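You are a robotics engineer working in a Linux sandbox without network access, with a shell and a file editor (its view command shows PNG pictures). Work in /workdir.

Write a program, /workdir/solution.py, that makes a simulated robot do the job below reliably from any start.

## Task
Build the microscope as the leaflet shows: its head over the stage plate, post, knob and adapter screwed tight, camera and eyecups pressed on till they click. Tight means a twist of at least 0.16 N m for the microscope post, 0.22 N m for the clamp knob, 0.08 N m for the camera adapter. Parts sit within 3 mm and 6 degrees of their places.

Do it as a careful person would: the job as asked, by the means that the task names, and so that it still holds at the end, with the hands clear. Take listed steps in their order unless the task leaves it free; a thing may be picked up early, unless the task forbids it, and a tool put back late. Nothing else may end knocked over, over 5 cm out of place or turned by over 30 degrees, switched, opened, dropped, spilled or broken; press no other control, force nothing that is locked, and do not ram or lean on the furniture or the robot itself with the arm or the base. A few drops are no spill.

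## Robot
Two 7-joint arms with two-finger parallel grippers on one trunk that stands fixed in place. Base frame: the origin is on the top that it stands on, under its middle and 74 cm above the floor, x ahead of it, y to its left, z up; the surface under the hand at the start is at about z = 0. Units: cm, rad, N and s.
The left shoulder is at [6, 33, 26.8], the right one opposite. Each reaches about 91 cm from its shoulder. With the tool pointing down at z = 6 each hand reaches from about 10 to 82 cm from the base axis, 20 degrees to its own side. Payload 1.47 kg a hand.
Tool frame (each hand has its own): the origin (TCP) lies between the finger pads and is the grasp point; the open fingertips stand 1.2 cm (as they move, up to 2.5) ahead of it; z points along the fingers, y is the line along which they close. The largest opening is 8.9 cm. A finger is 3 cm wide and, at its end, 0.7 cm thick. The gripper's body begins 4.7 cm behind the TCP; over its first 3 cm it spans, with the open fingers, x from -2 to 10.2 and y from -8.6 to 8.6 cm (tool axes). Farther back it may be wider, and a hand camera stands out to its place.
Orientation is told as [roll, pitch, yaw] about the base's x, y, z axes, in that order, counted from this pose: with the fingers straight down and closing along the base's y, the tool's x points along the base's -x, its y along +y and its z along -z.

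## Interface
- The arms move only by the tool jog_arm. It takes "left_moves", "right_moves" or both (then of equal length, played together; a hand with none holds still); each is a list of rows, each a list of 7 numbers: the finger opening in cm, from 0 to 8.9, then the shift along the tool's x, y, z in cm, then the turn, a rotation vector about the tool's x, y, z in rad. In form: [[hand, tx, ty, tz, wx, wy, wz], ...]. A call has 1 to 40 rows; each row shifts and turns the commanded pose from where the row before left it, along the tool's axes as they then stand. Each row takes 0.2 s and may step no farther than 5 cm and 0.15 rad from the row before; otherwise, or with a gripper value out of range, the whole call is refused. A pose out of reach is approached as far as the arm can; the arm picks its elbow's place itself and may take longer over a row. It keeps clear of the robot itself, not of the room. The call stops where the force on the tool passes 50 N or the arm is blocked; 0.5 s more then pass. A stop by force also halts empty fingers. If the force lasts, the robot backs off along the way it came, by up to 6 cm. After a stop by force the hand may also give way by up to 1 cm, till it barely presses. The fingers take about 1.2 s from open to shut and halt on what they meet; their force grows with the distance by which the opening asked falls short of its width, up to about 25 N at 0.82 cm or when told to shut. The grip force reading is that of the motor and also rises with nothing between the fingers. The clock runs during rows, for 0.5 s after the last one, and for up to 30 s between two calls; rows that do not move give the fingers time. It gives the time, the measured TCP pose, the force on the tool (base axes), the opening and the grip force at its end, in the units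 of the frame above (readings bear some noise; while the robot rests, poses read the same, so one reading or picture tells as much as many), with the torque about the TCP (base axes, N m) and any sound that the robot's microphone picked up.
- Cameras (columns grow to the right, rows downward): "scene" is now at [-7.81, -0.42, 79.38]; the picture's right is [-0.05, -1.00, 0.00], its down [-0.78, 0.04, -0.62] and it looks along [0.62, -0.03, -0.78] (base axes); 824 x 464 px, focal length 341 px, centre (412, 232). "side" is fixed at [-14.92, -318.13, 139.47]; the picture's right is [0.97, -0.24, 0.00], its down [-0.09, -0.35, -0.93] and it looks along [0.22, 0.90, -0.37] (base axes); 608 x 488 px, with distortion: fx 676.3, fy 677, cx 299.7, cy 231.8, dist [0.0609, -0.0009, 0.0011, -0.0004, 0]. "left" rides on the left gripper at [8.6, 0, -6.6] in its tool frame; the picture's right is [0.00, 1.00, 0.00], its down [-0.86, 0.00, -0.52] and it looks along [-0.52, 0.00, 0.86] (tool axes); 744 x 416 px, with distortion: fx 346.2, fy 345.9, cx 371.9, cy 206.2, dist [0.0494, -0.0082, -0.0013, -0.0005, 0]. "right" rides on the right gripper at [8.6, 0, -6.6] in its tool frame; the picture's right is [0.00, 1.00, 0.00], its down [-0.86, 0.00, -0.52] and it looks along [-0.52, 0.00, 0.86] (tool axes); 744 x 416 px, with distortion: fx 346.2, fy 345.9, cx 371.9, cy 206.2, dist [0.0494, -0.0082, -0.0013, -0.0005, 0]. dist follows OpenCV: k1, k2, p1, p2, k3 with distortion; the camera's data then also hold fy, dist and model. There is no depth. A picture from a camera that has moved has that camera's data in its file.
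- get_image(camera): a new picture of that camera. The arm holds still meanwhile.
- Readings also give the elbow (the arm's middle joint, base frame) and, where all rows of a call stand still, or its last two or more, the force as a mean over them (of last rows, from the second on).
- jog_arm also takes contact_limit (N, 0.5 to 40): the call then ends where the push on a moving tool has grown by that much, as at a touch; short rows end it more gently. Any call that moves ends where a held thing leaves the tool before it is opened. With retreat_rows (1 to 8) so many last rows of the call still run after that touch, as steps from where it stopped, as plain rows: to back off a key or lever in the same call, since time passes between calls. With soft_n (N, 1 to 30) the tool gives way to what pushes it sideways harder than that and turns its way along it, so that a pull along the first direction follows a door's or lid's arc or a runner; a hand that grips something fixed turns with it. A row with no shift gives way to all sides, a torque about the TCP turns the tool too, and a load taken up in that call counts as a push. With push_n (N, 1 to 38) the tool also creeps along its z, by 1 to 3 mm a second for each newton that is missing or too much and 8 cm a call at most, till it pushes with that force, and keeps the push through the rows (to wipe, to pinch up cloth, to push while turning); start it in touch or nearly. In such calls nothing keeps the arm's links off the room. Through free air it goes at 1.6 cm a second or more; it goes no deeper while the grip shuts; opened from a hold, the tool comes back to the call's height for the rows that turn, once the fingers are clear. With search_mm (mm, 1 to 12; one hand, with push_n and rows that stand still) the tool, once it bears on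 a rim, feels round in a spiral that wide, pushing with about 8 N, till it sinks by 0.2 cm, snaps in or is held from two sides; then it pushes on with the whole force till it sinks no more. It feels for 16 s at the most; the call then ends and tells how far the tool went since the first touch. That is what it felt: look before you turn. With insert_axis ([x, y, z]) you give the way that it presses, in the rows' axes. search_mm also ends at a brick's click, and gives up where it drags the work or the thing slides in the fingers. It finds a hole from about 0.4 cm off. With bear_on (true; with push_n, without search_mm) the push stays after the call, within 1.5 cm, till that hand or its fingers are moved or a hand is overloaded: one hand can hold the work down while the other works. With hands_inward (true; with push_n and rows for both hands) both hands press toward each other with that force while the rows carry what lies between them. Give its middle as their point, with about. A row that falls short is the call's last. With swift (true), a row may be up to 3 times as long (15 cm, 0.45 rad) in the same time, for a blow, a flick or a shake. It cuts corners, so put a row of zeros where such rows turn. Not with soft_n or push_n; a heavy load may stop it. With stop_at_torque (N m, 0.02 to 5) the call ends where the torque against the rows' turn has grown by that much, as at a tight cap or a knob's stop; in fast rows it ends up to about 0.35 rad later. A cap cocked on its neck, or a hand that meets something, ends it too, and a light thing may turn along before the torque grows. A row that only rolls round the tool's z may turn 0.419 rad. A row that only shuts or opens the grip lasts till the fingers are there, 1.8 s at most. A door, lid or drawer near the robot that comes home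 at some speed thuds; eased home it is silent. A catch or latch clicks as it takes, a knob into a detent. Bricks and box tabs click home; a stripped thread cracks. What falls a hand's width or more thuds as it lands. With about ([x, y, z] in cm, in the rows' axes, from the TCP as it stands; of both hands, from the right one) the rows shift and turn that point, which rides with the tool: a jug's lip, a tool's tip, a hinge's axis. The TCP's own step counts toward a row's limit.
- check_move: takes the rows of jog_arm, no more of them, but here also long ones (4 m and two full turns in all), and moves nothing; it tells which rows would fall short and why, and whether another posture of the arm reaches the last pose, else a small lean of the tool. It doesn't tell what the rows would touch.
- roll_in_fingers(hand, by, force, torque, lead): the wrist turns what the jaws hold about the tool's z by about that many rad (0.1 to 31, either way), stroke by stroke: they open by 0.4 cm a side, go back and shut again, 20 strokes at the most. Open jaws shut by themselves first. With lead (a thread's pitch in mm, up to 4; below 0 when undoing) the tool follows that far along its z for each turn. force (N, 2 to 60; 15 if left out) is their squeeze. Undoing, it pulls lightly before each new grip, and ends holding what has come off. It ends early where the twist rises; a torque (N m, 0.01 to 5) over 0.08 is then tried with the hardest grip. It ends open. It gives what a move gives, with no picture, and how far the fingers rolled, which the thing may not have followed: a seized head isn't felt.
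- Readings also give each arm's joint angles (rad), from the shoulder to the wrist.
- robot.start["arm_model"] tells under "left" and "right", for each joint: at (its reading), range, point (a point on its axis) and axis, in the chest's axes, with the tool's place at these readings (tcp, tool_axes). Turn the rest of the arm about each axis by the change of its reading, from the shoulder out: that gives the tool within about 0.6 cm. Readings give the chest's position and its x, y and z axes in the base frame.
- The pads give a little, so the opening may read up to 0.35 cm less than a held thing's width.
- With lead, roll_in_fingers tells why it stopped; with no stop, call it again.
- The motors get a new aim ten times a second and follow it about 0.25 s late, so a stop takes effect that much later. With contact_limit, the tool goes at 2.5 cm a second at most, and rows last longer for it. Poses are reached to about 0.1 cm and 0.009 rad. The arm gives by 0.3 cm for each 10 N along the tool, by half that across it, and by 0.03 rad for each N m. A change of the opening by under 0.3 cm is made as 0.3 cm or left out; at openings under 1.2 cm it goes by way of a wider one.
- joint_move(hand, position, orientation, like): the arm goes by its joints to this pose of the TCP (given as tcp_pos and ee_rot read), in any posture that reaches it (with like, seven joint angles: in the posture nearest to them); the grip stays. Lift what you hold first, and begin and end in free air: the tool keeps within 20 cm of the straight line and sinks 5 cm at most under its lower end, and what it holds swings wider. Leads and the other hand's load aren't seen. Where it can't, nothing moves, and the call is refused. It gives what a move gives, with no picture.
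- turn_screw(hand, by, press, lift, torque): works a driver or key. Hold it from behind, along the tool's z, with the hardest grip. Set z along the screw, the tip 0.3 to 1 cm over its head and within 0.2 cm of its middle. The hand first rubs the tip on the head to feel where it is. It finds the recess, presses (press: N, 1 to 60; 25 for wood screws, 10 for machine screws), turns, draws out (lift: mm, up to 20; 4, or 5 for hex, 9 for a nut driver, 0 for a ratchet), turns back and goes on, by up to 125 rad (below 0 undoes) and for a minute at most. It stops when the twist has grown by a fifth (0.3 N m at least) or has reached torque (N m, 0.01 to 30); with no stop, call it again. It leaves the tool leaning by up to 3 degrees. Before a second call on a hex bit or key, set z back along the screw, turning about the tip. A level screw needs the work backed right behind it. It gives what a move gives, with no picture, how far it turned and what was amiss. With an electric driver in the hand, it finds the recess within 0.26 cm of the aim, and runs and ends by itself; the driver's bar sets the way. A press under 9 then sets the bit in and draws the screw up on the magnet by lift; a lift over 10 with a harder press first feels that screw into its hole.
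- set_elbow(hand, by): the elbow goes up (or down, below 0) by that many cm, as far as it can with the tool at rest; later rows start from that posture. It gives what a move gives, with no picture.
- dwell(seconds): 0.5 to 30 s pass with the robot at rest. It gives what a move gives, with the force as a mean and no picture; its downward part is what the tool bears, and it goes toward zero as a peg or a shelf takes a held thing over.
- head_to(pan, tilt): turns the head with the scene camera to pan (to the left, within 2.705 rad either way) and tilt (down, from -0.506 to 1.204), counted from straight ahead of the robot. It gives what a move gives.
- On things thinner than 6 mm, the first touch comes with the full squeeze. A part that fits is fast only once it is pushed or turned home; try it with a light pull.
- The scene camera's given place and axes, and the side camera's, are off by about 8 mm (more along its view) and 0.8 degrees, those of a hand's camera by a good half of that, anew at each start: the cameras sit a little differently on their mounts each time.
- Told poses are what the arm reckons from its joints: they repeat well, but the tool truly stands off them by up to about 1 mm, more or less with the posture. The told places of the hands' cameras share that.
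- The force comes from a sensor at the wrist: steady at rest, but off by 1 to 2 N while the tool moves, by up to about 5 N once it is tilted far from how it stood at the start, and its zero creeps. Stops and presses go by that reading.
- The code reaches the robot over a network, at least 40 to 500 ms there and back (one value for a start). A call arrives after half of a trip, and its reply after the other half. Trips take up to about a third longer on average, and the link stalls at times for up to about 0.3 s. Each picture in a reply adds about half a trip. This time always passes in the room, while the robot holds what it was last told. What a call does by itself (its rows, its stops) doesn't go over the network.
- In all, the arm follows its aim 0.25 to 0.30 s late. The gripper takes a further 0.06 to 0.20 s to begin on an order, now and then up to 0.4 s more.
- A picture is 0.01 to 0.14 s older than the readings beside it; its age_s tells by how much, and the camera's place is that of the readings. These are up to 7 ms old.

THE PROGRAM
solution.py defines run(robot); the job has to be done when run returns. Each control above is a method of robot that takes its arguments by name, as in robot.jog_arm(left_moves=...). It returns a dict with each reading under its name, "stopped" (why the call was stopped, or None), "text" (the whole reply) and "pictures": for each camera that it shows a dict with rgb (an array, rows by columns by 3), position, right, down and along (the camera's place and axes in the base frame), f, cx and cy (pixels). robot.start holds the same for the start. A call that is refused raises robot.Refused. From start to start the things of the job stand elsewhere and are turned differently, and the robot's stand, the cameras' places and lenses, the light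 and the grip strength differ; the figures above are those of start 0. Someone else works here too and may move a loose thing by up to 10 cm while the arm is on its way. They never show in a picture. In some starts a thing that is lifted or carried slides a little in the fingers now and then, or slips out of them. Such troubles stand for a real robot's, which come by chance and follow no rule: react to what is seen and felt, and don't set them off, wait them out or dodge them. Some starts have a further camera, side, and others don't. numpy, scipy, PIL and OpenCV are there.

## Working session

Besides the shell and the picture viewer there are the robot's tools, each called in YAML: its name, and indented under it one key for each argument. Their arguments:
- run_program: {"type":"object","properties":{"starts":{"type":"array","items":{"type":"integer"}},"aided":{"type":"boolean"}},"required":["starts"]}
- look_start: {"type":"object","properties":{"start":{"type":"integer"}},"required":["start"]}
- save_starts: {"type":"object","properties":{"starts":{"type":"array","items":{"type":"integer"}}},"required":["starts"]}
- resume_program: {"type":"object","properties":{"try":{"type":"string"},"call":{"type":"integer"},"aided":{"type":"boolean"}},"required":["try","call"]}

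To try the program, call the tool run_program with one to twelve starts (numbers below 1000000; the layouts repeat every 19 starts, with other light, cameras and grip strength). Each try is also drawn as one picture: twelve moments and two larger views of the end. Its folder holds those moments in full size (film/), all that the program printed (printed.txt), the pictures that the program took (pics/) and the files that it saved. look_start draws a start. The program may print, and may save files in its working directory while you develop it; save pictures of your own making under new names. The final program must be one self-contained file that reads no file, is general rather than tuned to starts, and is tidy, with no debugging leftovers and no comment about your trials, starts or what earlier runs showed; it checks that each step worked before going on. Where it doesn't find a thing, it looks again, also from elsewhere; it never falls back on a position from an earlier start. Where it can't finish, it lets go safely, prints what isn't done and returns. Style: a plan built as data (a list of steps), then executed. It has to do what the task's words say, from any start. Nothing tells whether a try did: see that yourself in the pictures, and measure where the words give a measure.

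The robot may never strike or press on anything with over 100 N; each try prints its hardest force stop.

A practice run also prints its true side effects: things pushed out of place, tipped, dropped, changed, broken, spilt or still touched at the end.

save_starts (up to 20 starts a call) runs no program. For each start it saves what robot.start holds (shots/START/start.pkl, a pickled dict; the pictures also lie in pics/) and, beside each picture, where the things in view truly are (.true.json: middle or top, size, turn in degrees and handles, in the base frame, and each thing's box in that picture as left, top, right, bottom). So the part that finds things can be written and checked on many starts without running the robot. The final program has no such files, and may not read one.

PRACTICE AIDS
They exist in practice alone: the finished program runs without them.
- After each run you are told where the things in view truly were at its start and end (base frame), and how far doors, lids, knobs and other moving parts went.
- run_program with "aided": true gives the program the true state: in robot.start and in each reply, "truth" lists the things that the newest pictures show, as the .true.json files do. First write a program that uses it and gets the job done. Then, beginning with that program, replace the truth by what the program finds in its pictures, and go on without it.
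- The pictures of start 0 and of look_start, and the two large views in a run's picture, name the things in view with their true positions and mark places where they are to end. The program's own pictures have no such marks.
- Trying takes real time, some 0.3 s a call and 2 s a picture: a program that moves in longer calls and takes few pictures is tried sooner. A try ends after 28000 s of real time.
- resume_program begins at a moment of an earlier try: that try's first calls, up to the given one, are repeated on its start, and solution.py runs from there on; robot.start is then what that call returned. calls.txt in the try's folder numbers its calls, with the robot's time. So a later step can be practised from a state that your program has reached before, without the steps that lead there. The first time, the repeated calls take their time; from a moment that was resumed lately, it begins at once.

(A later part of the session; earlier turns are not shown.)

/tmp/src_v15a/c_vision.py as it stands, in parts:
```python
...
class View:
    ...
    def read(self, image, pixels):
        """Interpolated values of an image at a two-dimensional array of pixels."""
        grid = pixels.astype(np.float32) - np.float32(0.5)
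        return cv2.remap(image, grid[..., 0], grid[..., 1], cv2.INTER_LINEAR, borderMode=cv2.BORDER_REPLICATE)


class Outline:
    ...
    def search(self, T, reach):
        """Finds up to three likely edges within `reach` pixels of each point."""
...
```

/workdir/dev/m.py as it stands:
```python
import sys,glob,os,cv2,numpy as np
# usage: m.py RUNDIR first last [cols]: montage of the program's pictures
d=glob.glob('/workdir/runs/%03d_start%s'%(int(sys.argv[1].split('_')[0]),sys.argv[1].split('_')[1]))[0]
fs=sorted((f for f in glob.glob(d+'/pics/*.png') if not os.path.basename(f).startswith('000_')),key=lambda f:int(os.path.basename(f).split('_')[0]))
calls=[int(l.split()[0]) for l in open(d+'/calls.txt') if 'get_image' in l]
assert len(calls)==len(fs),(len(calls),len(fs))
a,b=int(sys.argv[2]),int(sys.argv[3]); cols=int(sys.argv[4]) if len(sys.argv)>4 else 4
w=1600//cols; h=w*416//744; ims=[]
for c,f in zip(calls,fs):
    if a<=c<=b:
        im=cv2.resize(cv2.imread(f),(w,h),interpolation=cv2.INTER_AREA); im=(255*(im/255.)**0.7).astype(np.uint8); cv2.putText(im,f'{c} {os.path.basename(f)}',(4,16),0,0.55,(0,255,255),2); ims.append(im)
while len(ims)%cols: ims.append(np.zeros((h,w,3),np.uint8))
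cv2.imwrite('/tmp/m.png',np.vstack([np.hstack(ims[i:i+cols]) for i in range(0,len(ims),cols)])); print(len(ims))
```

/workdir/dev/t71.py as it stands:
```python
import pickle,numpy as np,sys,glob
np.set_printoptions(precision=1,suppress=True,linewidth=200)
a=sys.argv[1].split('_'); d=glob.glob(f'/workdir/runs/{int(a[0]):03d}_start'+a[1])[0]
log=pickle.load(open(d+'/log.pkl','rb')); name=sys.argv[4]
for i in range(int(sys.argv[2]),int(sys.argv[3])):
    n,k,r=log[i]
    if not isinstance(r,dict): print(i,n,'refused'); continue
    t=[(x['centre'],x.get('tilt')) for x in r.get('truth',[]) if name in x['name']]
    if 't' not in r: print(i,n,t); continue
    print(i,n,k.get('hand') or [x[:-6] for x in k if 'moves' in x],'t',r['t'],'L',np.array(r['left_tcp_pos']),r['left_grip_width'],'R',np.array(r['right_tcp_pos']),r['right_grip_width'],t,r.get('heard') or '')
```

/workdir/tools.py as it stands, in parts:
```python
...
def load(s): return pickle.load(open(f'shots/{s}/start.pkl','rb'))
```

```bash
cd /workdir && cat src/b_parts.py | sed -n 1,101p; grep -n "stage plate" src/*.py
```

```text
# ---------------------------------------------------------------- the kit

MAT_TOP, MAT_HALF = 0.7, np.array([14.5, 32.0])
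GRAZE = 0.12  # the mat counts as this much thinner, so that fingertips may come down on it
BASE_TOP, STUD_X, STAGE_X, SOCKET_Y = 1.6, -7.8, 0.6, 6.4
BRIDGE = pose((3.37, 0, 7.36), spin(Y * PI / 4))
TUBE_Y, TUBE_END = 3.1, 4.87
HOLDERS = ((10.6, -21.5), (10.6, -26.8))
EASEL_FACE = pose((9.2, 0, 0), spin(-Y * 0.47))


def socket(x, y, z):
    return [block('black', (x - a, x + a), (y - b, y + b), (z, z + 1.4)) for a, b in ((0.75, 1.02), (1.02, 0.75))]


# Each model stands on its own z = 0, the way up that it has in the finished microscope.
MODELS = {
    'mat': [block('green', (-14.5, 14.5), (-32, 32), (0, MAT_TOP - GRAZE), 1.0)],
    'fixtures': [*(s for x, y in HOLDERS for s in socket(x, y, MAT_TOP)),
                 *(block('black', (x - 0.45, x + 0.45), (11.3, 15.0), (MAT_TOP, 1.15)) for x in (-6.0, 6.1)),
                 *(block('black', (x - 0.45, x + 0.45), (y, y + 0.5), (MAT_TOP, 1.9))
                   for x in (-6.0, 6.1) for y in (11.3, 14.5))],
    'leaflet': [block('white', (-0.2, 0), (-21, 21), (0, 29.7), T=EASEL_FACE)],
    'base': [block('white', (-11, 11), (-8.5, 8.5), (0, BASE_TOP), 2.25),
             rod('metal', (STUD_X, 0, BASE_TOP), (STUD_X, 0, BASE_TOP + 1.15), 0.45),
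             rod('white', (STAGE_X, 0, BASE_TOP), (STAGE_X, 0, BASE_TOP + 0.3), 3.45, 3.05),
             *socket(STAGE_X, SOCKET_Y, BASE_TOP), *socket(STAGE_X, -SOCKET_Y, BASE_TOP)],
    'stage plate': [rod('black', 0, 0.8, 2.9)],
    'lamp': [block('black', (-0.585, 0.585), (-0.585, 0.585), (0, 3.4)),
             *bend('metal', (0, 3.4, 0.31), (0, 5.9, 0.31), (0.24, 6.6, 0.31), (0.62, 7.15, 0.31), (1.28, 7.09, 0.31)),
             *bend('blue', (1.18, 7.2, 0.51), (1.49, 6.81, 0.88), (2.42, 5.67, 0.88))],
    'post': [rod('metal', 0, 16.65, 1.245), rod('metal', 16.65, 18.05, 0.35), rod('black', -0.01, 0, 0.5)],
    'sleeve': [rod('black', 0, 11.0, 1.67, 1.33)],
    'focus arm': [rod('white', 0, 6.0, 1.97, 1.34), block('white', (1.6, 4.88), (-1.9, 1.9), (0, 6.0)),
                  *(rod('black', (3.25, s * 2.2, 3.3), (3.25, s * 3.63, 3.3), 1.6) for s in (-1, 1)),
                  rod('white', (8.42, 0, 0), (8.42, 0, 1.8), 3.39, 2.68)],
    'knob': [rod('red', 0, 1.82, 1.78)],
    'head': [rod('black', 0, 4.0, 2.51), block('white', (-3.4, 3.4), (-2.9, 2.9), (4.0, 8.8), 0.5),
             rod('metal', 8.8, 9.6, 1.08), rod('black', 9.6, 9.61, 0.78),
             block('white', (-1.8, 1.8), (-4.8, 4.8), (-1.5, 1.5), 0.8, T=BRIDGE),
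             *(rod('black', *apply(BRIDGE, [(0, y, 1.5), (0, y, TUBE_END)]), 1.52, 1.18) for y in (-TUBE_Y, TUBE_Y))],
    'adapter': [rod('metal', 0, 2.9, 1.7), rod('metal', 2.9, 3.78, 0.92), rod('black', 3.78, 3.79, 0.69)],
    'camera': [rod('blue', 0, 3.68, 1.97), rod('black', 3.68, 3.8, 1.49)],
    'eyepiece': [rod('metal', 0, 1.8, 1.1), rod('black', 1.8, 3.35, 1.54), rod('white', 3.35, 3.7, 1.54),
                 rod('black', 3.7, 4.37, 1.54), rod('black', 4.37, 4.99, 1.24), rod('blue', 4.99, 5.0, 1.0)],
    'eyecup': [rod('slate', 0, 1.48, 1.72, 1.33)],
}
ROUND = {'stage plate', 'post', 'sleeve', 'knob', 'adapter', 'camera', 'eyepiece', 'eyecup'}
ENDS_ALIKE = {'stage plate', 'sleeve', 'eyecup'}


@cache
def hull_points(kind):
    """The corners of a model's solids."""
    return np.vstack([apply(s.T, rim) for s in MODELS[kind] for rim in s.rims()])


@dataclass(eq=False)
class Thing:
    """A thing on the bench with its pose, as last seen.

    `sunk` is how far it must be drawn along its axis to be free, `rolled` how far it has been screwed on;
    `failed` lists the hands and grips that failed on it, `missed` the poses at which the fingers closed on nothing,
    `stops` those at which it has been put down, and `dropped` tells whether it has ever left the fingers.
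    It is `proven` once it has been held, or nothing on the bench looks more like it.
    """
    kind: str
    T: np.ndarray
    built: bool = False
    sunk: float = 0.0
    rolled: float = 0.0
    failed: list = field(default_factory=list)
    missed: list = field(default_factory=list)
    stops: list = field(default_factory=list)
    dropped: bool = False
    proven: bool = False

    @property
    def upset(self):
        """Whether it may lie in any way, and no longer as it was laid out."""
        return self.dropped or len(self.failed) > 1

    @property
    def doubted(self):
        """Whether a picture that fails to show it is reason to break off; after some failures, touch decides."""
        return not self.built and len(self.failed) < 3

    @property
    def mirages(self):
        """Where it seemed to lie after a fall, though the fingers closed on nothing there more than once."""
        return [Thing(self.kind, T) for T in self.missed
                if self.dropped and sum(gap(T, other)[0] < 2.5 for other in self.missed) > 1]

    def solids(self):
        return [s.moved(self.T) for s in MODELS[self.kind]]

    def middle(self):
        points = hull_points(self.kind)
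        return apply(self.T, (points.min(0) + points.max(0)) / 2)

src/b_parts.py:29:    'stage plate': [rod('black', 0, 0.8, 2.9)],
src/b_parts.py:49:ROUND = {'stage plate', 'post', 'sleeve', 'knob', 'adapter', 'camera', 'eyepiece', 'eyecup'}
src/b_parts.py:50:ENDS_ALIKE = {'stage plate', 'sleeve', 'eyecup'}
src/g_grips.py:85:    'stage plate': [pinch(5.8, 0, 0, 0, 0.38)[0], *pinch(5.8, 0.2, -1.5, 1.2, 0.12, 2.0)],
src/g_grips.py:107:    'stage plate': [(5.8, 0.4 * Z, Y, 0)],
src/h_plan.py:43:    Step('stage plate', 'stage plate', 'base', pose((STAGE_X, 0, BASE_TOP)), 0.3),
src/i_lookout.py:4:SEEKING_ORDER = ('head', 'focus arm', 'sleeve', 'post', 'camera', 'knob', 'stage plate', 'eyepiece', 'eyepiece',
```

```bash
cd /workdir && cat src/g_grips.py
```

```text
# ---------------------------------------------------------------- grips

SPREADS = (1.4, 0.8)
APPROACH = 7.0
LIFT = 5.0
REGRIP_COST, SPARE_COST = 2.5, 6.0
SLACK = 0.4  # a part may be let go this far over the ground, where the fingers come down first
GIVE = {'eyecup': 1.0}  # rubber is squeezed by only so much; crushed flat, it jumps away as it springs back
LAMP_BEAM = unit((0.63, 0, -0.77))


@dataclass(frozen=True, eq=False)
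class Grip:
    """The tool's pose in a part's frame, the part's width there, and how little the grip is liked.

    `roll` is the turn about the part's own axis that the closing fingers will take out.
    """
    T: np.ndarray
    width: float
    cost: float
    roll: float = 0.0

    @property
    def closed(self):
        return Grip(turned(-Z * self.roll) @ self.T, self.width, self.cost)

    @property
    def axial(self):
        return self.T[2, 2] < -0.999


def pinch(width, lean, corner, x, z, cost=0.0, frame=np.eye(4)):
    """The two grips, camera ahead and behind, whose fingers lean from the z axis of a frame in the part by `lean`.

    They close along the frame's y. The point of the fingertips' edge that is `corner` off its middle (above 0: the
    upper side) lies at x and z.
    """
    T = frame @ pose((x, 0, z), spin(Y * lean) @ TOOL_DOWN) @ pose((-corner, 0, -fingertip(width)))
    return [Grip(T @ turned(Z * flip), width, cost) for flip in (0, PI)]


def round_grips(width, tip, low, leans, liked=0.0):
    """Grips on a round part from straight above, tips at height `tip`, and leaning, their low corner at `low`."""
    return [pinch(width, 0, 0, 0, tip, liked)[0],
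            *(grip for lean in leans
              for grip in pinch(width, lean, -1.5, max(0.25, 1.4 - 1.7 * lean), low, 0.3 + lean))]


def lamp_grips():
    """From above on the head and slanted on the foot, for the socket; the others free a lamp from a tight place."""
    grips = pinch(1.8, 0, 0, 1.9, 5.2, 1.0)
    for side in (turned(Z * PI / 2), turned(-Z * PI / 2)):
        for lean, z in ((0.5, 2.5), (0.65, 2.8), (0.8, 3.1), (0.95, 3.3)):
            grips += pinch(1.17, lean, 1.5, -0.42, z, 1.5 * abs(lean - 0.8), side)
        for x, shallow in ((-0.42, 1.0), (-0.15, 2.0), (0.18, 4.0)):
            for lean, corner, z, cost in ((1.0, 1.5, 1.6, 1), (1.3, 1.5, 3.3, 0), (1.3, 1.5, 1.8, 1),
                                          (PI / 2, 0, 2.1, 0), (PI / 2, 0, 3.3, 0.5), (PI / 2, 0, 0.3, 1),
                                          (1.85, -1.5, 0.6, 0), (1.85, -1.5, 1.9, 0.5),
                                          (2.2, -1.5, 0.9, 0.5), (2.2, -1.5, 2.2, 1)):
                grips += pinch(1.17, lean, corner, x, z, shallow + cost, side)
        for lean, corner, z in ((1.2, 1.5, 7.0), (PI / 2, 0, 6.0), (1.95, -1.5, 5.0)):
            grips += pinch(3.35, lean, corner, -0.45, z, 4.0, pose(X * 1.42) @ side)
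    for lean, z in ((0.8, 3.1), (1.1, 3.3), (1.4, 3.3)):
        grips += pinch(1.17, lean, 1.5, -0.42, z, 3.0, turned(Z * PI))
    for up in (Y, -Y):
        head = pose((1.61, 0, 6.66), np.c_[np.cross(LAMP_BEAM, up), LAMP_BEAM, up])
        for outward in (0, 0.7):
            for z, cost in ((-0.55, 3.0), (-0.3, 5.0)):
                grips += pinch(2.58, 0, 0, outward * up[1], z, cost, head)
    return grips


def focus_arm_grips():
    """Across the focus knobs, from the collar to the block's front, across the block's top, and across the collar."""
    grips = pinch(3.8, 0, 0, 3.25, 5.05, 3.0)
    for lean in (0, -0.3, 0.3, -0.6, 0.6):
        sin, cos, cost = math.sin(lean), math.cos(lean), 2 * abs(lean)
        grips += pinch(7.26, lean, 0, 3.25 - 1.5 * sin, 3.3 - 1.5 * cos, cost)
        grips += pinch(6.82, lean, 0, -1.3 * sin, 4.3 - 1.3 * cos, 1.0 + cost, pose(X * 1.45, spin(Z * PI / 2)))
    return grips + pinch(3.94, 0, 0, -0.3, 3.0, 3.0) + pinch(3.94, -0.5, 0, 0.1, 3.3, 3.0)


GRIPS = {
    'stage plate': [pinch(5.8, 0, 0, 0, 0.38)[0], *pinch(5.8, 0.2, -1.5, 1.2, 0.12, 2.0)],
    'lamp': lamp_grips(),
    'post': [pinch(2.49, 0, 0, 0, 13.6)[0],
             *(grip for lean in (0.75, 0.9, 1.05, 1.2) for deep, cost in ((1.4, 0), (1.05, 1.0))
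               for grip in pinch(2.49, lean, 1.5, -deep, 10.5, cost + abs(lean - 0.9)))],
    'sleeve': [pinch(3.34, 0, 0, 0, 8.0, 1.0)[0],
               *(grip for lean in (0.65, 0.8, 1.0, 1.2)
                 for grip in pinch(3.34, lean, 0, -1.3 * math.sin(lean), 8.6 - 1.3 * math.cos(lean), lean))],
    'focus arm': focus_arm_grips(),
    'knob': round_grips(3.56, 0.4, 0.15, (0.25, 0.5, 0.8)),
    'head': [grip for lean in (0, -0.25, -0.5) for grip in pinch(5.8, lean, 0, -0.6, 5.4, 2 * abs(lean))],
    'adapter': round_grips(3.4, 0.6, 0.3, (0.25, 0.5, 0.8)),
    'camera': round_grips(3.94, 0.7, 0.4, (0.25, 0.5, 0.8)),
    'eyepiece': round_grips(3.08, 2.1, 2.0, (0.5, 0.65, 0.8, 0.95, 1.1), 1.0),
    'eyecup': [pinch(3.44, 0, 0, 0, 0.2, 1.0)[0],
               *(grip for lean in (0.5, 0.65, 0.8, 0.95, 1.1)
                 for grip in pinch(3.44, lean, -1.5, 0, 0.15, 0.3 + lean))],
}


# Where else the fingers can close on a part: its width, a point between the pads, the way they close, and the roll.
SITES = {
    'stage plate': [(5.8, 0.4 * Z, Y, 0)],
    'lamp': [*((1.17 * (math.cos(roll) + abs(math.sin(roll))), z * Z, spin(Z * roll) @ way, roll)
               for z in (0.8, 2.6) for way in (X, Y) for roll in (-0.56, -0.28, 0, 0.28, 0.56)),
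             *((1.76, (1.95, 0, 6.25), spin(LAMP_BEAM * k * PI / 6) @ Y, 0) for k in range(6))],
    'post': [(2.49, z * Z, Y, 0) for z in (5.0, 8.4, 12.0)],
    'sleeve': [(3.34, z * Z, Y, 0) for z in (3.0, 5.5, 8.0)],
    'focus arm': [(7.26, (3.25, 0, 3.3), Y, 0), (6.85, (1.45, 0, 4.0), X, 0), (6.0, (2.8, 0, 3.0), Z, 0),
                  (3.94, (0, 0, 3.0), Y, 0), (6.78, (8.42, 0, 0.9), Y, 0)],
    'knob': [(3.56, 0.9 * Z, Y, 0)],
    'head': [*((5.8, (x, 0, z), Y, 0) for x in (-1.8, 0.3) for z in (5.3, 7.5)),
             (5.02, 2 * Z, X, 0), (5.02, 2 * Z, Y, 0),
             *((3.6, apply(BRIDGE, y * Y), BRIDGE[:3, 0], 0) for y in (-3.2, 3.2))],
    'adapter': [(3.4, 1.45 * Z, Y, 0)],
    'camera': [(3.94, 1.85 * Z, Y, 0)],
    'eyepiece': [(3.08, 3.0 * Z, Y, 0)],
    'eyecup': [(3.44, 0.74 * Z, Y, 0)],
}


def alike(kind, T):
    """The poses in which a part looks the same as at T."""
    return np.array([T @ turned(Z * yaw) for yaw in (np.arange(24) * PI / 12 if kind in ROUND else [0.0])])


def backed(tools, distance):
    return tools @ pose((0, 0, -distance))


@cache
def spare_grips(kind):
    """Grips from all sides, for a part that lies awkwardly."""
    found = []
    for width, at, closing, roll in SITES[kind]:
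        grips = []
        for lean, flip, x in product(np.arange(16) * PI / 8, (0, PI), (-1, 0, 1)):
            site = pose(at, swing(Y, closing) @ spin(Y * lean) @ spin(Z * flip))
            cost = SPARE_COST + abs(x) + 3 * abs(roll)
            grips += [Grip(site @ pose((x, 0, depth - fingertip(width))), width, cost + shallow, roll)
                      for depth, shallow in ((0.3, 3.0), (0.8, 1.0), (1.5, 0.0))]
        tools, balls = np.array([grip.T for grip in grips]), gripper_balls(width)
        room = np.min([clearance(MODELS[kind], carried(balls, backed(tools, distance)), balls[:, 3], 0.0)
                       for distance in (0, 1.5, 3)], 0)
        found += [grip for grip, free in zip(grips, room > -0.08) if free]
    return found


@dataclass
class Access:
    """For each of several tool poses: its cost, the opening to come and go with, and the postures short of it."""
    cost: np.ndarray
    opening: np.ndarray
    open_joints: np.ndarray
    shut_joints: np.ndarray


def access(bench, hands, tools, width, lead, but):
    """How each hand gets at tool poses: with open fingers along the tool, and with a part along the vector `lead`."""
    def least_room(poses, opening):
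        return bench.gripper_room(np.concatenate(poses), opening, but).reshape(len(poses), -1).min(0)

    openings = np.minimum(width + np.array(SPREADS), WIDE_OPEN)
    index = np.flatnonzero(tools[:, 2, 2] < 0.1)
    index = index[least_room([tools[index]], width) > -0.06] if len(index) else index
    opening = np.zeros(len(tools))
    results = [Access(np.full(len(tools), np.inf), opening, *np.zeros((2, len(tools), 7))) for _ in hands]
    if len(index):
        near = tools[index]
        opened = np.array([least_room([backed(near, d) for d in (0, 1, 2.2, 4, APPROACH)], o) for o in openings])
        stops = np.linspace(0 * lead, lead, 3 + int(np.linalg.norm(lead) / 2.5))
        shut = least_room([shifted(near, stop) for stop in stops], width)
        ends = np.minimum(least_room([backed(near, APPROACH)], openings[0]), least_room([shifted(near, lead)], width))
        squeeze = np.where(opened > 0.03, 1.5 * ramp(opened, 0.8, 0.03) + np.array([[0], [0.7]]), np.inf)
        tight = squeeze.min(0) + 2 * ramp(shut, 0.1, -0.06) + ramp(ends, 2, 0.7)
        opening[index] = openings[squeeze.argmin(0)]
        free = np.isfinite(tight) & (shut > -0.06) & (ends > 0.7)
        index, tight = index[free], tight[free]
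    for hand, result in zip(hands, results) if len(index) else ():
        joints, cost = bench.postures(hand, tools[index])
        result.open_joints[index], open_cost = bench.postures(hand, backed(tools[index], APPROACH), joints)
        result.shut_joints[index], shut_cost = bench.postures(hand, shifted(tools[index], lead), joints)
        result.cost[index] = tight + np.max([cost, open_cost, shut_cost], 0)
    return results


def grip_costs(bench, kind, poses, lead, grips, but):
    """The cost of holding a part at each of the poses, as an array over grips, hands and poses."""
    variants = np.concatenate([alike(kind, T) for T in poses])
    costs, widths = np.zeros((len(grips), 2, len(poses))), np.array([grip.width for grip in grips])
    for width in np.unique(widths):
        same = np.flatnonzero(widths == width)
        results = access(bench, bench.hands, np.concatenate([variants @ grips[i].T for i in same]), width, lead, but)
        for h, result in enumerate(results):
            costs[same, h] = result.cost.reshape(len(same), len(poses), -1).min(-1)
    return costs + np.array([grip.cost / 2 for grip in grips])[:, None, None]


def free_poses(bench, thing, rest, spot_count=12):
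    """Poses on level ground, with room around them, at which a part can be put down; and how cramped each is."""
    kind, mat, base = thing.kind, bench.one('mat'), bench.one('base')
    solids = bench.solids([thing, mat, base]) + base.solids()[1:]
    spots = apply(mat.T, [(x, y, 0) for x in np.arange(-16.5, 13, 1.5) for y in np.arange(-45, 46, 1.5)])[:, :2]
    around = spots[:, None] + 2.9 * np.array([(1, 1), (1, -1), (-1, 1), (-1, -1)])
    spots = np.c_[spots, bench.ground(spots)][np.ptp(bench.ground(around), axis=1) == 0]
    room = clearance(solids, (spots + 0.3 * Z)[:, None], np.zeros(1), 9.0)
    worth, poses = np.where(room > 3, room - 0.08 * np.linalg.norm(spots[:, :2] - (50, 0), axis=1), -np.inf), []
    for stop in thing.stops[1:]:  # a part that keeps being put down is tried elsewhere
        worth[np.linalg.norm(spots - Thing(kind, stop).middle(), axis=1) < 5] = -np.inf
    while spot_count and np.isfinite(worth).any():
        spot, spot_count = spots[worth.argmax()], spot_count - 1
        worth[np.linalg.norm(spots - spot, axis=1) < 6] = -np.inf
        poses += [pose(spot) @ turned(Z * yaw) @ rest
                  for yaw in ([0.0] if kind in ROUND and abs(rest[2, 2]) > 0.99 else np.arange(12) * PI / 6)]
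    poses, balls = np.reshape(poses, (-1, 4, 4)), model_balls(kind)
    footprints = carried(balls, poses)[..., :2]
    heights = np.concatenate([bench.ground(footprints + 0.9 * np.array(d)) for d in ((1, 1), (-1, -1))], 1)
    room = clearance(solids, carried(balls, poses), balls[:, 3], 5.0)
    fits = (np.ptp(heights, axis=1) == 0) & (room > 0.9)
    return poses[fits], 2 * ramp(room[fits], 5, 0.9)


@dataclass
class Leg:
    """A leg of a part's way: the hand and grip that take it, and the pose that it is brought to, in a seat or free."""
    cost: float
    thing: Thing
    hand: Hand = None
    grip: Grip = None
    T: np.ndarray = None
    in_seat: bool = False


def way_out(thing):
    """The straight way on which a part is lifted from where it is."""
    return thing.T[:3, 2] * (thing.sunk + 1.5) if thing.sunk else LIFT * Z


def taking_costs(bench, thing, but=(), spare=False):
    """The cost of taking a part from where it is, as an array over its usual or its spare grips, and hands."""
    grips = spare_grips(thing.kind) if spare else GRIPS[thing.kind]
    failures = np.array([[thing.failed.count((hand, grip)) for hand in bench.hands] for grip in grips])
    return grip_costs(bench, thing.kind, [thing.T], way_out(thing), grips, [thing, *but])[..., 0] + failures ** 2


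def best_leg(bench, thing, costs, poses, seat_count):
    """The leg of least cost, from an array over the usual grips, hands and poses; the first poses are in the seat."""
    grip, hand, index = np.unravel_index(costs.argmin(), costs.shape)
    return Leg(costs.min(), thing, bench.hands[hand], GRIPS[thing.kind][grip], poses[index], index < seat_count)


def fit_for(kind, rest, grips, taking):
    """The indices of the few grips with which each hand can best both take a part and put it down at a rest."""
    tools = alike(kind, rest) @ np.array([grip.closed.T for grip in grips])[:, None]

    def stays_clear(index):
        balls = gripper_balls(grips[index].width + SPREADS[-1])
        return (carried(balls, tools[index])[..., 2] - balls[:, 3]).min(1).max() > 0

    return sorted({index for costs in taking.T + 12 * ramp(tools[..., 2, 2].min(1), -0.7, 0)
                   for index in islice(filter(stays_clear, np.argsort(costs)[:np.isfinite(costs).sum()]), 4)})


def legs_aside(bench, thing, grips, taking):
    """Legs that put a part down at a free place, lying as usefully as the grips allow; the best first."""
    for rest in useful_rests(thing):
        rest = shifted(rest, SLACK * Z)
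        used = fit_for(thing.kind, rest, grips, taking)
        poses, cramped = free_poses(bench, thing, rest) if used else ((), ())
        if len(poses):
            there = grip_costs(bench, thing.kind, poses, LIFT * Z, [grips[i].closed for i in used], [thing])
            costs = taking[used, :, None] + there + cramped + REGRIP_COST
            for i, hand, index in zip(*np.unravel_index(np.argsort(costs, None)[:8], costs.shape)):
                if np.isfinite(costs[i, hand, index]):
                    yield Leg(costs[i, hand, index], thing, bench.hands[hand], grips[used[i]], poses[index])


def leg_aside(bench, thing, spare=False):
    grips = spare_grips(thing.kind) if spare else GRIPS[thing.kind]
    return next(legs_aside(bench, thing, grips, taking_costs(bench, thing, spare=spare)), Leg(np.inf, thing))


def leg_to_a_stop(bench, thing, leaving, seat_stops):
    """The first leg of the best way to the seat on which a part is put down for new grips.

    `leaving` holds the cost of each usual grip and hand at the seat.
    """
    grips, taking, rest = GRIPS[thing.kind], taking_costs(bench, thing), useful_rests(thing)[0]
    poses, cramped = free_poses(bench, thing, rest)
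    poses, cramped = [*seat_stops, *poses], np.r_[np.ones(len(seat_stops)), cramped] + REGRIP_COST
    if not np.isfinite(taking).any() or not poses:
        return Leg(np.inf, thing)
    liked = [i for i, grip in enumerate(grips) if grip.cost <= 1 and grip.T[2, 2] < -0.5]
    used = sorted({*fit_for(thing.kind, rest, grips, taking), *liked})
    there = np.full((*taking.shape, len(poses)), np.inf)
    there[used] = grip_costs(bench, thing.kind, poses, LIFT * Z, [grips[i] for i in used], [thing])
    exits = leaving
    for _ in range(3):
        onward = there + cramped + (there + exits[..., None]).min((0, 1))
        exits = np.minimum(leaving, onward.min(-1))
    return best_leg(bench, thing, taking[..., None] + onward, poses, len(seat_stops))


def leg_to_hold(bench, things, axial):
    """The best hand and grip for holding one of the things where it is."""
    legs = []
    for thing in things:
        costs = taking_costs(bench, thing)
        costs[[axial and not grip.axial for grip in GRIPS[thing.kind]]] = np.inf
        legs.append(best_leg(bench, thing, costs[..., None], [thing.T], 1))
    return min(legs, key=lambda leg: leg.cost)


def leg_to_make_room(bench, things, spare=False):
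    """The best leg that moves a loose part out of the fingers' way to the things; its cost is net of the gain."""
    hindered = min(20.0, *(taking_costs(bench, thing, spare=spare).min() for thing in things))
    legs = [Leg(np.inf, things[0])]
    for thing in things if hindered > 5 else ():
        for other in bench.loose():
            if other is not thing and np.linalg.norm(other.middle() - thing.middle()) < 17:
                gain = hindered - taking_costs(bench, thing, [other], spare).min()
                if gain > 3:
                    legs.append(leg_aside(bench, other))
                    legs[-1].cost -= gain + REGRIP_COST
    return min(legs, key=lambda leg: leg.cost)


def next_leg(bench, things, goal, lead, axial):
    """The next leg in bringing one of the things to a seat; with `axial`, the last grip must lie along its axis.

    The more awkward the plain ways are, the more kinds of way are weighed.
    """
    def best():
        return min(legs, key=lambda leg: leg.cost)

    kind = things[0].kind
    leaving = grip_costs(bench, kind, [goal], lead, GRIPS[kind], things)[..., 0]
    leaving[[axial and not grip.axial for grip in GRIPS[kind]]] = np.inf
    legs = [best_leg(bench, thing, (taking_costs(bench, thing) + leaving)[..., None], [goal], 1) for thing in things]
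    if best().cost > 7:
        clearing = leg_to_make_room(bench, things)
        if clearing.cost < 0:
            return clearing
        seat_stops = [goal @ turned(Z * k * PI / 2) for k in (1, 2, 3) if kind == 'lamp']
        legs += [leg_to_a_stop(bench, thing, leaving, seat_stops) for thing in things]
    if best().cost > 18 and np.isfinite(leaving).any():
        legs += [leg_aside(bench, thing, spare=True) for thing in things]
        for leg in legs[-len(things):]:
            leg.cost += leaving.min() + 2 * REGRIP_COST
    return best() if best().cost < np.inf else leg_to_make_room(bench, things, spare=True)
```

```bash
cd /workdir && cat > dev/t75.py <<'E'
# plate: width and depth in the fingers over the carry, all logged runs
import pickle,glob,numpy as np,re
for d in sorted(glob.glob('/workdir/runs/0[3-9]*')):
    try: log=pickle.load(open(d+'/log.pkl','rb')); notes=open(d+'/notes.txt').read()
    except Exception: continue
    m=re.search(r'\[(\d+)\] == stage plate t',notes); m2=re.search(r'\[(\d+)\] == left lamp t',notes)
    if not m: continue
    a=int(m.group(1)); b=int(m2.group(1)) if m2 else min(len(log),a+60)
    out=[]
    for i in range(a,b):
        n,k,r=log[i]
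        if not isinstance(r,dict) or 't' not in r: continue
        for s in('left','right'):
            w=r[s+'_grip_width']
            if r[s+'_gripper_force']>0.8 and w<6.2:
                t=[x['centre'] for x in r.get('truth',[]) if x['name']=='stage plate']
                out.append('%.2f'%w+('(%.1f)'%(r[s+'_tcp_pos'][2]-t[0][2]) if t else ''))
    print(d[14:],'g%.1f'%max(log[i][2].get(s+'_gripper_force',0) for i in range(a,b) if isinstance(log[i][2],dict) for s in('left','right')),' '.join(out[:14]), 'SLIP' if 'plate has slipped' in notes else '')
E
python3 dev/t75.py | cut -c1-200
```

```text
031_start72 g27.7 5.80(2.2) 5.80(2.1) 5.80(2.1) 5.80(2.1) 5.80(2.2) 5.80(2.2) 5.80(2.2) 5.80(2.2) 
031_start73 g25.2 5.72(2.1) 5.72(2.1) 5.72(2.2) 5.72(2.1) 5.72(2.2) 5.72(2.2) 5.72(2.2) 5.72(2.2) 
031_start74 g27.7 5.80(2.1) 5.80(2.0) 5.80(2.1) 5.80(2.0) 5.80(2.1) 5.80(2.1) 5.80(2.1) 5.80(2.1) 5.80(2.1) 
031_start75 g27.8 5.76(2.3) 5.76(2.2) 5.76(2.3) 5.76(2.3) 5.76(2.3) 5.76(2.3) 5.76(2.3) 5.76(2.3) 
031_start78 g27.5 5.76(2.1) 5.76(2.1) 5.76(2.1) 5.72(2.1) 5.72(2.1) 5.72(2.1) 5.72(2.0) 5.72(2.0) 
031_start79 g28.0 5.80(2.1) 5.80(2.1) 5.80(2.1) 5.80(2.1) 5.80(2.1) 5.80(2.1) 5.80(2.1) 5.80(2.0) 5.80(2.1) 5.71(2.2) 5.71(2.2) 5.71(2.2) 5.71(2.2) 5.71(2.2) 
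032_start76 g26.8 5.76(1.9) 5.76(1.9) 5.76(2.0) 5.76(2.0) 5.73(2.0) 5.73(1.9) 5.73(2.0) 
032_start81 g27.9 5.81(2.1) 5.81(2.2) 5.81(2.1) 5.81(2.1) 5.81(2.1) 5.81(2.1) 5.81(2.2) 5.81(2.1) 5.81(2.1) 5.75(2.2) 5.75(2.2) 5.75(2.2) 5.75(2.2) 5.75(2.2) 
032_start82 g27.6 5.80(2.0) 5.80(2.0) 5.80(2.1) 5.80(2.0) 5.80(2.1) 5.80(2.1) 5.80(2.1) 5.80(2.0) 5.80(2.1) 
032_start83 g27.8 5.76(2.0) 5.76(2.0) 5.76(2.0) 5.76(2.0) 5.76(2.0) 5.76(2.1) 5.76(2.0) 5.76(2.1) 
032_start84 g27.6 5.68(2.1) 5.68(2.1) 5.68(2.1) 5.68(2.0) 5.68(2.1) 5.68(2.1) 5.68(2.1) 5.68(2.1) 
032_start87 g26.7 5.81(2.2) 5.81(2.2) 5.81(2.1) 5.81(2.2) 5.81(2.2) 5.81(2.2) 5.81(2.2) 5.81(2.2) 
034_start118 g27.6 5.72(2.1) 5.72(2.1) 5.72(2.1) 5.72(2.1) 5.72(2.1) 5.72(2.1) 5.72(2.0) 5.72(2.0) 
034_start123 g26.1 5.80(2.2) 5.80(2.1) 5.71(2.2) 5.71(2.2) 5.71(2.2) 5.71(2.2) 5.80(2.1) 5.80(2.1) 5.80(2.0) 5.80(2.0) 5.80(2.0) 5.80(2.1) 5.80(2.1) 
039_start118 g27.4 5.72(2.0) 5.72(2.0) 5.72(2.1) 5.72(2.0) 5.72(2.0) 5.72(2.1) 5.72(2.0) 5.72(2.0) 
039_start119 g27.9 5.80(2.1) 5.80(2.1) 5.80(2.1) 5.80(2.2) 5.80(2.2) 5.80(2.1) 5.80(2.0) 5.80(2.1) 
039_start120 g27.7 5.76(2.0) 5.76(2.1) 5.76(2.1) 5.76(2.1) 5.76(2.1) 5.76(2.1) 5.76(2.1) 5.76(2.1) 5.76(2.1) 
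039_start121 g27.9 5.75(2.1) 5.75(2.1) 5.75(2.2) 5.75(2.2) 5.75(2.2) 5.75(2.2) 5.75(2.3) 5.75(2.3) 5.75(2.2) 5.75(2.2) 5.75(2.2) 5.75(2.3) 5.75(2.3) 5.75(2.2) 
039_start128 g28.0 5.76(1.9) 5.76(1.9) 5.76(1.9) 5.76(2.0) 5.76(1.9) 5.76(1.9) 5.76(2.0) 5.76(1.9) 5.76(1.9) 
039_start137 g26.8 5.77(2.0) 5.77(1.9) 5.77(2.0) 5.77(2.0) 5.77(2.0) 5.77(1.9) 5.77(1.9) 5.77(1.9) 
043_start130 g28.1 5.78(2.0) 5.78(2.0) 5.78(2.0) 5.78(2.0) 5.78(2.0) 5.78(2.1) 5.78(2.1) 5.81(2.1) 5.81(2.1) 5.81(2.1) 5.81(2.1) 5.81(2.1) 5.81(2.1) 5.81(2.1) 
043_start131 g27.2 5.80(2.0) 5.80(2.0) 5.80(1.9) 5.80(2.0) 5.80(2.0) 5.80(2.0) 5.80(2.0) 5.80(2.0) 5.80(2.0) 5.80(2.0) 
043_start132 g27.6 5.81(2.1) 5.81(2.0) 5.81(2.0) 5.81(2.0) 5.81(2.0) 5.81(2.1) 5.81(2.1) 5.81(2.1) 5.81(2.1) 5.81(2.1) 
043_start133 g27.9 5.78(2.0) 5.74(2.0) 5.74(2.0) 5.74(2.0) 5.74(2.0) 5.74(2.0) 5.74(2.0) 5.74(2.0) 
043_start134 g28.2 5.72(2.2) 5.72(2.2) 5.72(2.2) 5.72(2.2) 5.72(2.2) 5.72(2.2) 5.72(2.2) 5.72(2.1) 5.72(2.2) 
043_start135 g27.4 5.76(2.0) 5.76(2.1) 5.76(2.1) 5.76(2.0) 5.76(2.0) 5.76(2.0) 5.76(2.0) 5.76(2.1) 5.76(2.0) 
044_start135 g26.6 5.72(2.0) 5.72(2.1) 5.72(2.0) 5.72(2.0) 5.72(2.0) 5.72(2.0) 5.72(2.1) 5.72(2.1) 5.72(2.0) 5.72(2.0) 
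044_start136 g27.8 5.75(2.2) 5.75(2.2) 5.75(2.2) 5.75(2.2) 5.75(2.2) 5.75(2.2) 5.75(2.2) 5.75(2.0) 5.75(2.0) 5.75(2.0) 5.75(2.0) 5.75(2.1) 5.75(2.0) 5.75(2.0) 
044_start138 g23.2 5.81(2.1) 5.81(2.1) 5.81(2.1) 5.81(2.1) 5.81(2.0) 5.81(2.1) 5.81(2.0) 5.81(2.0) 5.81(2.0) 5.81(2.1) 
044_start139 g27.4 5.80(2.0) 5.80(2.0) 5.80(2.1) 5.80(2.1) 5.80(2.1) 5.80(2.1) 5.80(2.1) 5.80(2.0) 5.80(2.1) 5.80(2.1) 
044_start140 g28.1 5.77(2.1) 5.77(2.1) 5.77(2.1) 5.77(2.1) 5.77(2.1) 5.77(2.1) 5.77(2.1) 5.77(2.2) 5.77(2.1) 5.77(2.1) 
044_start141 g27.4 5.76(2.0) 5.76(2.0) 5.76(2.0) 5.76(1.9) 5.76(2.0) 5.76(2.0) 5.76(2.0) 5.76(1.9) 5.76(2.0) 
049_start148 g28.3 3.57 3.57 3.57 3.57 3.57 3.57 
050_start148 g27.9 5.78(2.2) 5.78(2.1) 5.78(2.1) 5.78(2.2) 5.78(2.1) 5.78(2.2) 5.78(2.2) 5.74(2.1) 5.74(2.0) 5.74(2.1) 5.74(2.1) 5.74(2.1) 5.74(2.1) 5.74(2.1) 
051_start148 g27.7 5.81(2.1) 5.81(2.1) 5.81(2.1) 5.78(2.1) 5.78(2.1) 5.78(2.1) 5.78(2.1) 5.78(2.2) 5.78(2.2) 5.78(2.1) 5.78(2.1) 5.74(2.2) 5.74(2.2) 5.74(2.2) 
051_start155 g27.8 5.77(2.0) 5.77(2.0) 5.77(2.0) 5.77(2.0) 5.77(1.9) 5.77(2.0) 5.77(2.0) 5.77(1.9) 5.77(1.8) 5.77(1.8) 5.77(1.8) 5.77(1.8) 5.77(1.9) 5.77(1.9) 
051_start161 g27.7 5.76(2.0) 5.76(2.0) 5.76(2.0) 5.76(2.0) 5.76(2.0) 5.76(2.0) 5.76(2.0) 5.76(2.0) 5.76(2.0) 5.76(2.0) 
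051_start162 g28.1 5.81(2.1) 3.43(6.9) 0.00(6.9) 0.00(10.9) 5.81(1.8) 5.81(1.8) 5.81(1.9) 5.81(1.9) 5.81(1.9) 5.81(1.9) 5.81(1.9) 5.81(1.9) 5.81(1.9) 5.81(1.9) SLIP
051_start163 g28.0 5.79(2.0) 5.79(2.0) 5.73(2.0) 5.73(2.1) 5.73(2.0) 5.73(2.1) 5.73(2.1) 5.73(2.0) 5.73(2.0) 5.73(2.1) 
051_start168 g28.3 5.80(2.0) 5.80(2.1) 5.80(2.0) 5.80(2.1) 5.80(2.1) 5.80(2.0) 5.80(2.0) 5.80(2.0) 5.80(2.0) 5.80(2.0) 
052_start138 g23.2 5.75(2.2) 5.75(2.1) 5.75(2.2) 5.75(2.1) 5.75(2.2) 5.75(2.2) 5.75(2.2) 5.75(2.2) 5.75(2.2) 5.75(2.2) 
052_start161 g28.5 5.79(2.0) 5.79(2.0) 5.79(2.1) 5.79(2.1) 5.79(2.0) 5.79(2.0) 5.79(2.0) 5.79(2.1) 5.79(2.1) 5.79(2.1) 
052_start163 g27.9 5.79(2.2) 5.79(2.2) 5.79(2.1) 5.79(2.2) 5.76(2.2) 5.76(2.2) 5.76(2.2) 5.76(2.2) 5.76(2.1) 5.76(2.2) 
053_start138 g23.3 5.75(2.0) 5.75(2.1) 5.75(2.1) 5.75(2.1) 5.75(2.1) 5.75(2.0) 5.75(2.0) 5.75(2.0) 5.75(2.1) 5.75(2.0) 
053_start161 g28.1 5.79(2.1) 5.79(2.0) 5.79(2.1) 5.79(2.1) 5.79(2.1) 5.79(2.1) 5.79(2.1) 5.79(2.1) 5.79(2.1) 5.79(2.1) 
053_start163 g28.1 5.79(2.1) 5.79(2.1) 5.79(2.2) 5.79(2.1) 5.79(2.2) 5.79(2.1) 5.79(2.1) 5.79(2.1) 5.79(2.2) 5.79(2.2) 
056_start154 g27.9 5.77(2.0) 5.77(2.0) 5.77(1.9) 5.77(2.0) 5.77(2.0) 5.77(2.0) 5.77(2.0) 5.77(2.0) 5.77(2.1) 5.77(2.0) 5.77(2.0) 
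056_start157 g23.7 5.72(2.0) 5.72(2.0) 5.72(2.0) 5.72(2.0) 5.72(2.0) 5.72(2.0) 5.72(2.0) 5.72(2.0) 5.72(2.0) 5.72(2.0) 
056_start165 g27.8 5.79(2.0) 5.79(2.0) 5.79(2.0) 5.76(2.1) 5.76(2.1) 5.76(2.0) 5.76(2.0) 5.76(2.0) 5.76(2.1) 5.76(2.1) 
056_start166 g28.0 5.76(2.1) 5.76(2.1) 3.00(14.3) 0.00(14.1) 0.00(18.2) 5.80(2.0) 5.80(2.0) 5.80(2.1) 5.80(2.1) 5.80(2.1) 5.80(2.1) 5.80(2.1) 5.80(2.1) 5.80(2.0) SLIP
059_start140 g28.1 5.77(2.1) 5.77(2.1) 5.77(2.0) 5.77(2.0) 5.77(2.0) 5.77(2.1) 5.77(2.0) 5.77(2.0) 5.77(2.0) 5.77(2.0) 
059_start154 g27.9 5.74(2.0) 5.74(2.0) 5.74(2.0) 5.74(2.0) 5.74(2.0) 5.74(2.1) 5.74(2.0) 5.74(2.0) 5.74(1.9) 5.74(2.0) 5.74(2.0) 
059_start157 g23.8 5.77(2.0) 5.77(2.0) 5.77(2.0) 5.72(2.0) 5.72(2.0) 5.72(2.1) 5.67(2.2) 2.99(2.9) 0.00(2.8) SLIP
059_start162 g27.6 5.81(2.1) 5.81(2.0) 3.15(12.2) 0.00(12.0) 0.00(16.0) 5.71(1.9) 5.71(1.9) 5.71(2.0) 5.71(1.9) 5.71(1.9) 5.71(1.9) 5.71(2.0) 5.71(1.9) 5.71(1.9) SLIP
```

```bash
cd /workdir && python3 dev/t71.py 059_154 223 238 'spot lamp' | cut -c1-200; python3 dev/m.py 059_154 224 244 3
```

```text
223 jog_arm ['right'] t 407.4 L [33.1 40.  41.9] 7.25 R [49.9 -4.4  9.3] 1.21 [([52.1, 7.0, 6.1], 3), ([52.4, -3.1, 9.0], 2)] 
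224 get_image [([52.1, 7.0, 6.1], 3), ([52.4, -3.2, 9.0], 2)]
225 jog_arm ['right'] t 409.5 L [33.1 40.  41.9] 7.25 R [50.  -4.4  8.1] 1.21 [([52.1, 7.0, 6.1], 3), ([52.5, -3.1, 7.7], 3)] 
226 jog_arm ['right'] t 410.8 L [33.1 40.  41.9] 7.25 R [49.9 -4.4  7.8] 1.21 [([52.1, 7.0, 6.1], 3), ([52.5, -3.1, 7.4], 4)] 
227 jog_arm ['right'] t 412.1 L [33.1 40.  41.9] 7.25 R [49.9 -4.4  7.8] 2.6 [([52.1, 7.0, 6.1], 3), ([53.3, -2.4, 6.6], 25)] 
228 jog_arm ['right'] t 414.1 L [33.1 40.  41.9] 7.25 R [45.2 -4.4 13. ] 2.6 [([52.1, 7.0, 6.1], 3), ([53.4, -2.4, 6.6], 25)] 
229 jog_arm ['right'] t 416.1 L [33.1 40.  41.9] 7.25 R [45.3 -4.4 13. ] 8.87 [([52.1, 7.0, 6.1], 3), ([53.4, -2.4, 6.6], 25)] 
230 joint_move right t 417.9 L [33.1 40.  41.9] 7.25 R [49.4 -4.  16.1] 8.87 [([52.1, 7.0, 6.1], 3), ([53.4, -2.4, 6.6], 25)] 
231 joint_move right t 419.5 L [33.1 40.  41.9] 7.25 R [47.3 -0.2 17.5] 8.87 [([52.1, 7.0, 6.1], 3), ([53.4, -2.4, 6.6], 25)] 
232 get_image [([52.1, 7.0, 6.1], 3), ([53.4, -2.4, 6.6], 25)]
233 joint_move right t 422.0 L [33.1 40.  41.9] 7.25 R [49.9 -1.4 22. ] 8.87 [([52.1, 7.0, 6.1], 3), ([53.4, -2.4, 6.6], 25)] 
234 joint_move right t 424.0 L [33.1 40.  41.9] 7.25 R [52.2 -3.  26.8] 8.87 [([52.1, 7.0, 6.1], 3), ([53.4, -2.4, 6.6], 25)] 
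235 joint_move right t 425.2 L [33.1 40.  41.9] 7.25 R [52.2 -3.  18.8] 8.87 [([52.1, 7.0, 6.1], 3), ([53.4, -2.4, 6.6], 25)] 
236 get_image [([52.1, 7.0, 6.1], 3), ([53.4, -2.4, 6.6], 25)]
237 joint_move right t 427.9 L [33.1 40.  41.9] 7.25 R [52.5 -3.6 21.3] 8.87 [([52.1, 7.0, 6.1], 3), ([53.4, -2.4, 6.6], 25)] 
6
```

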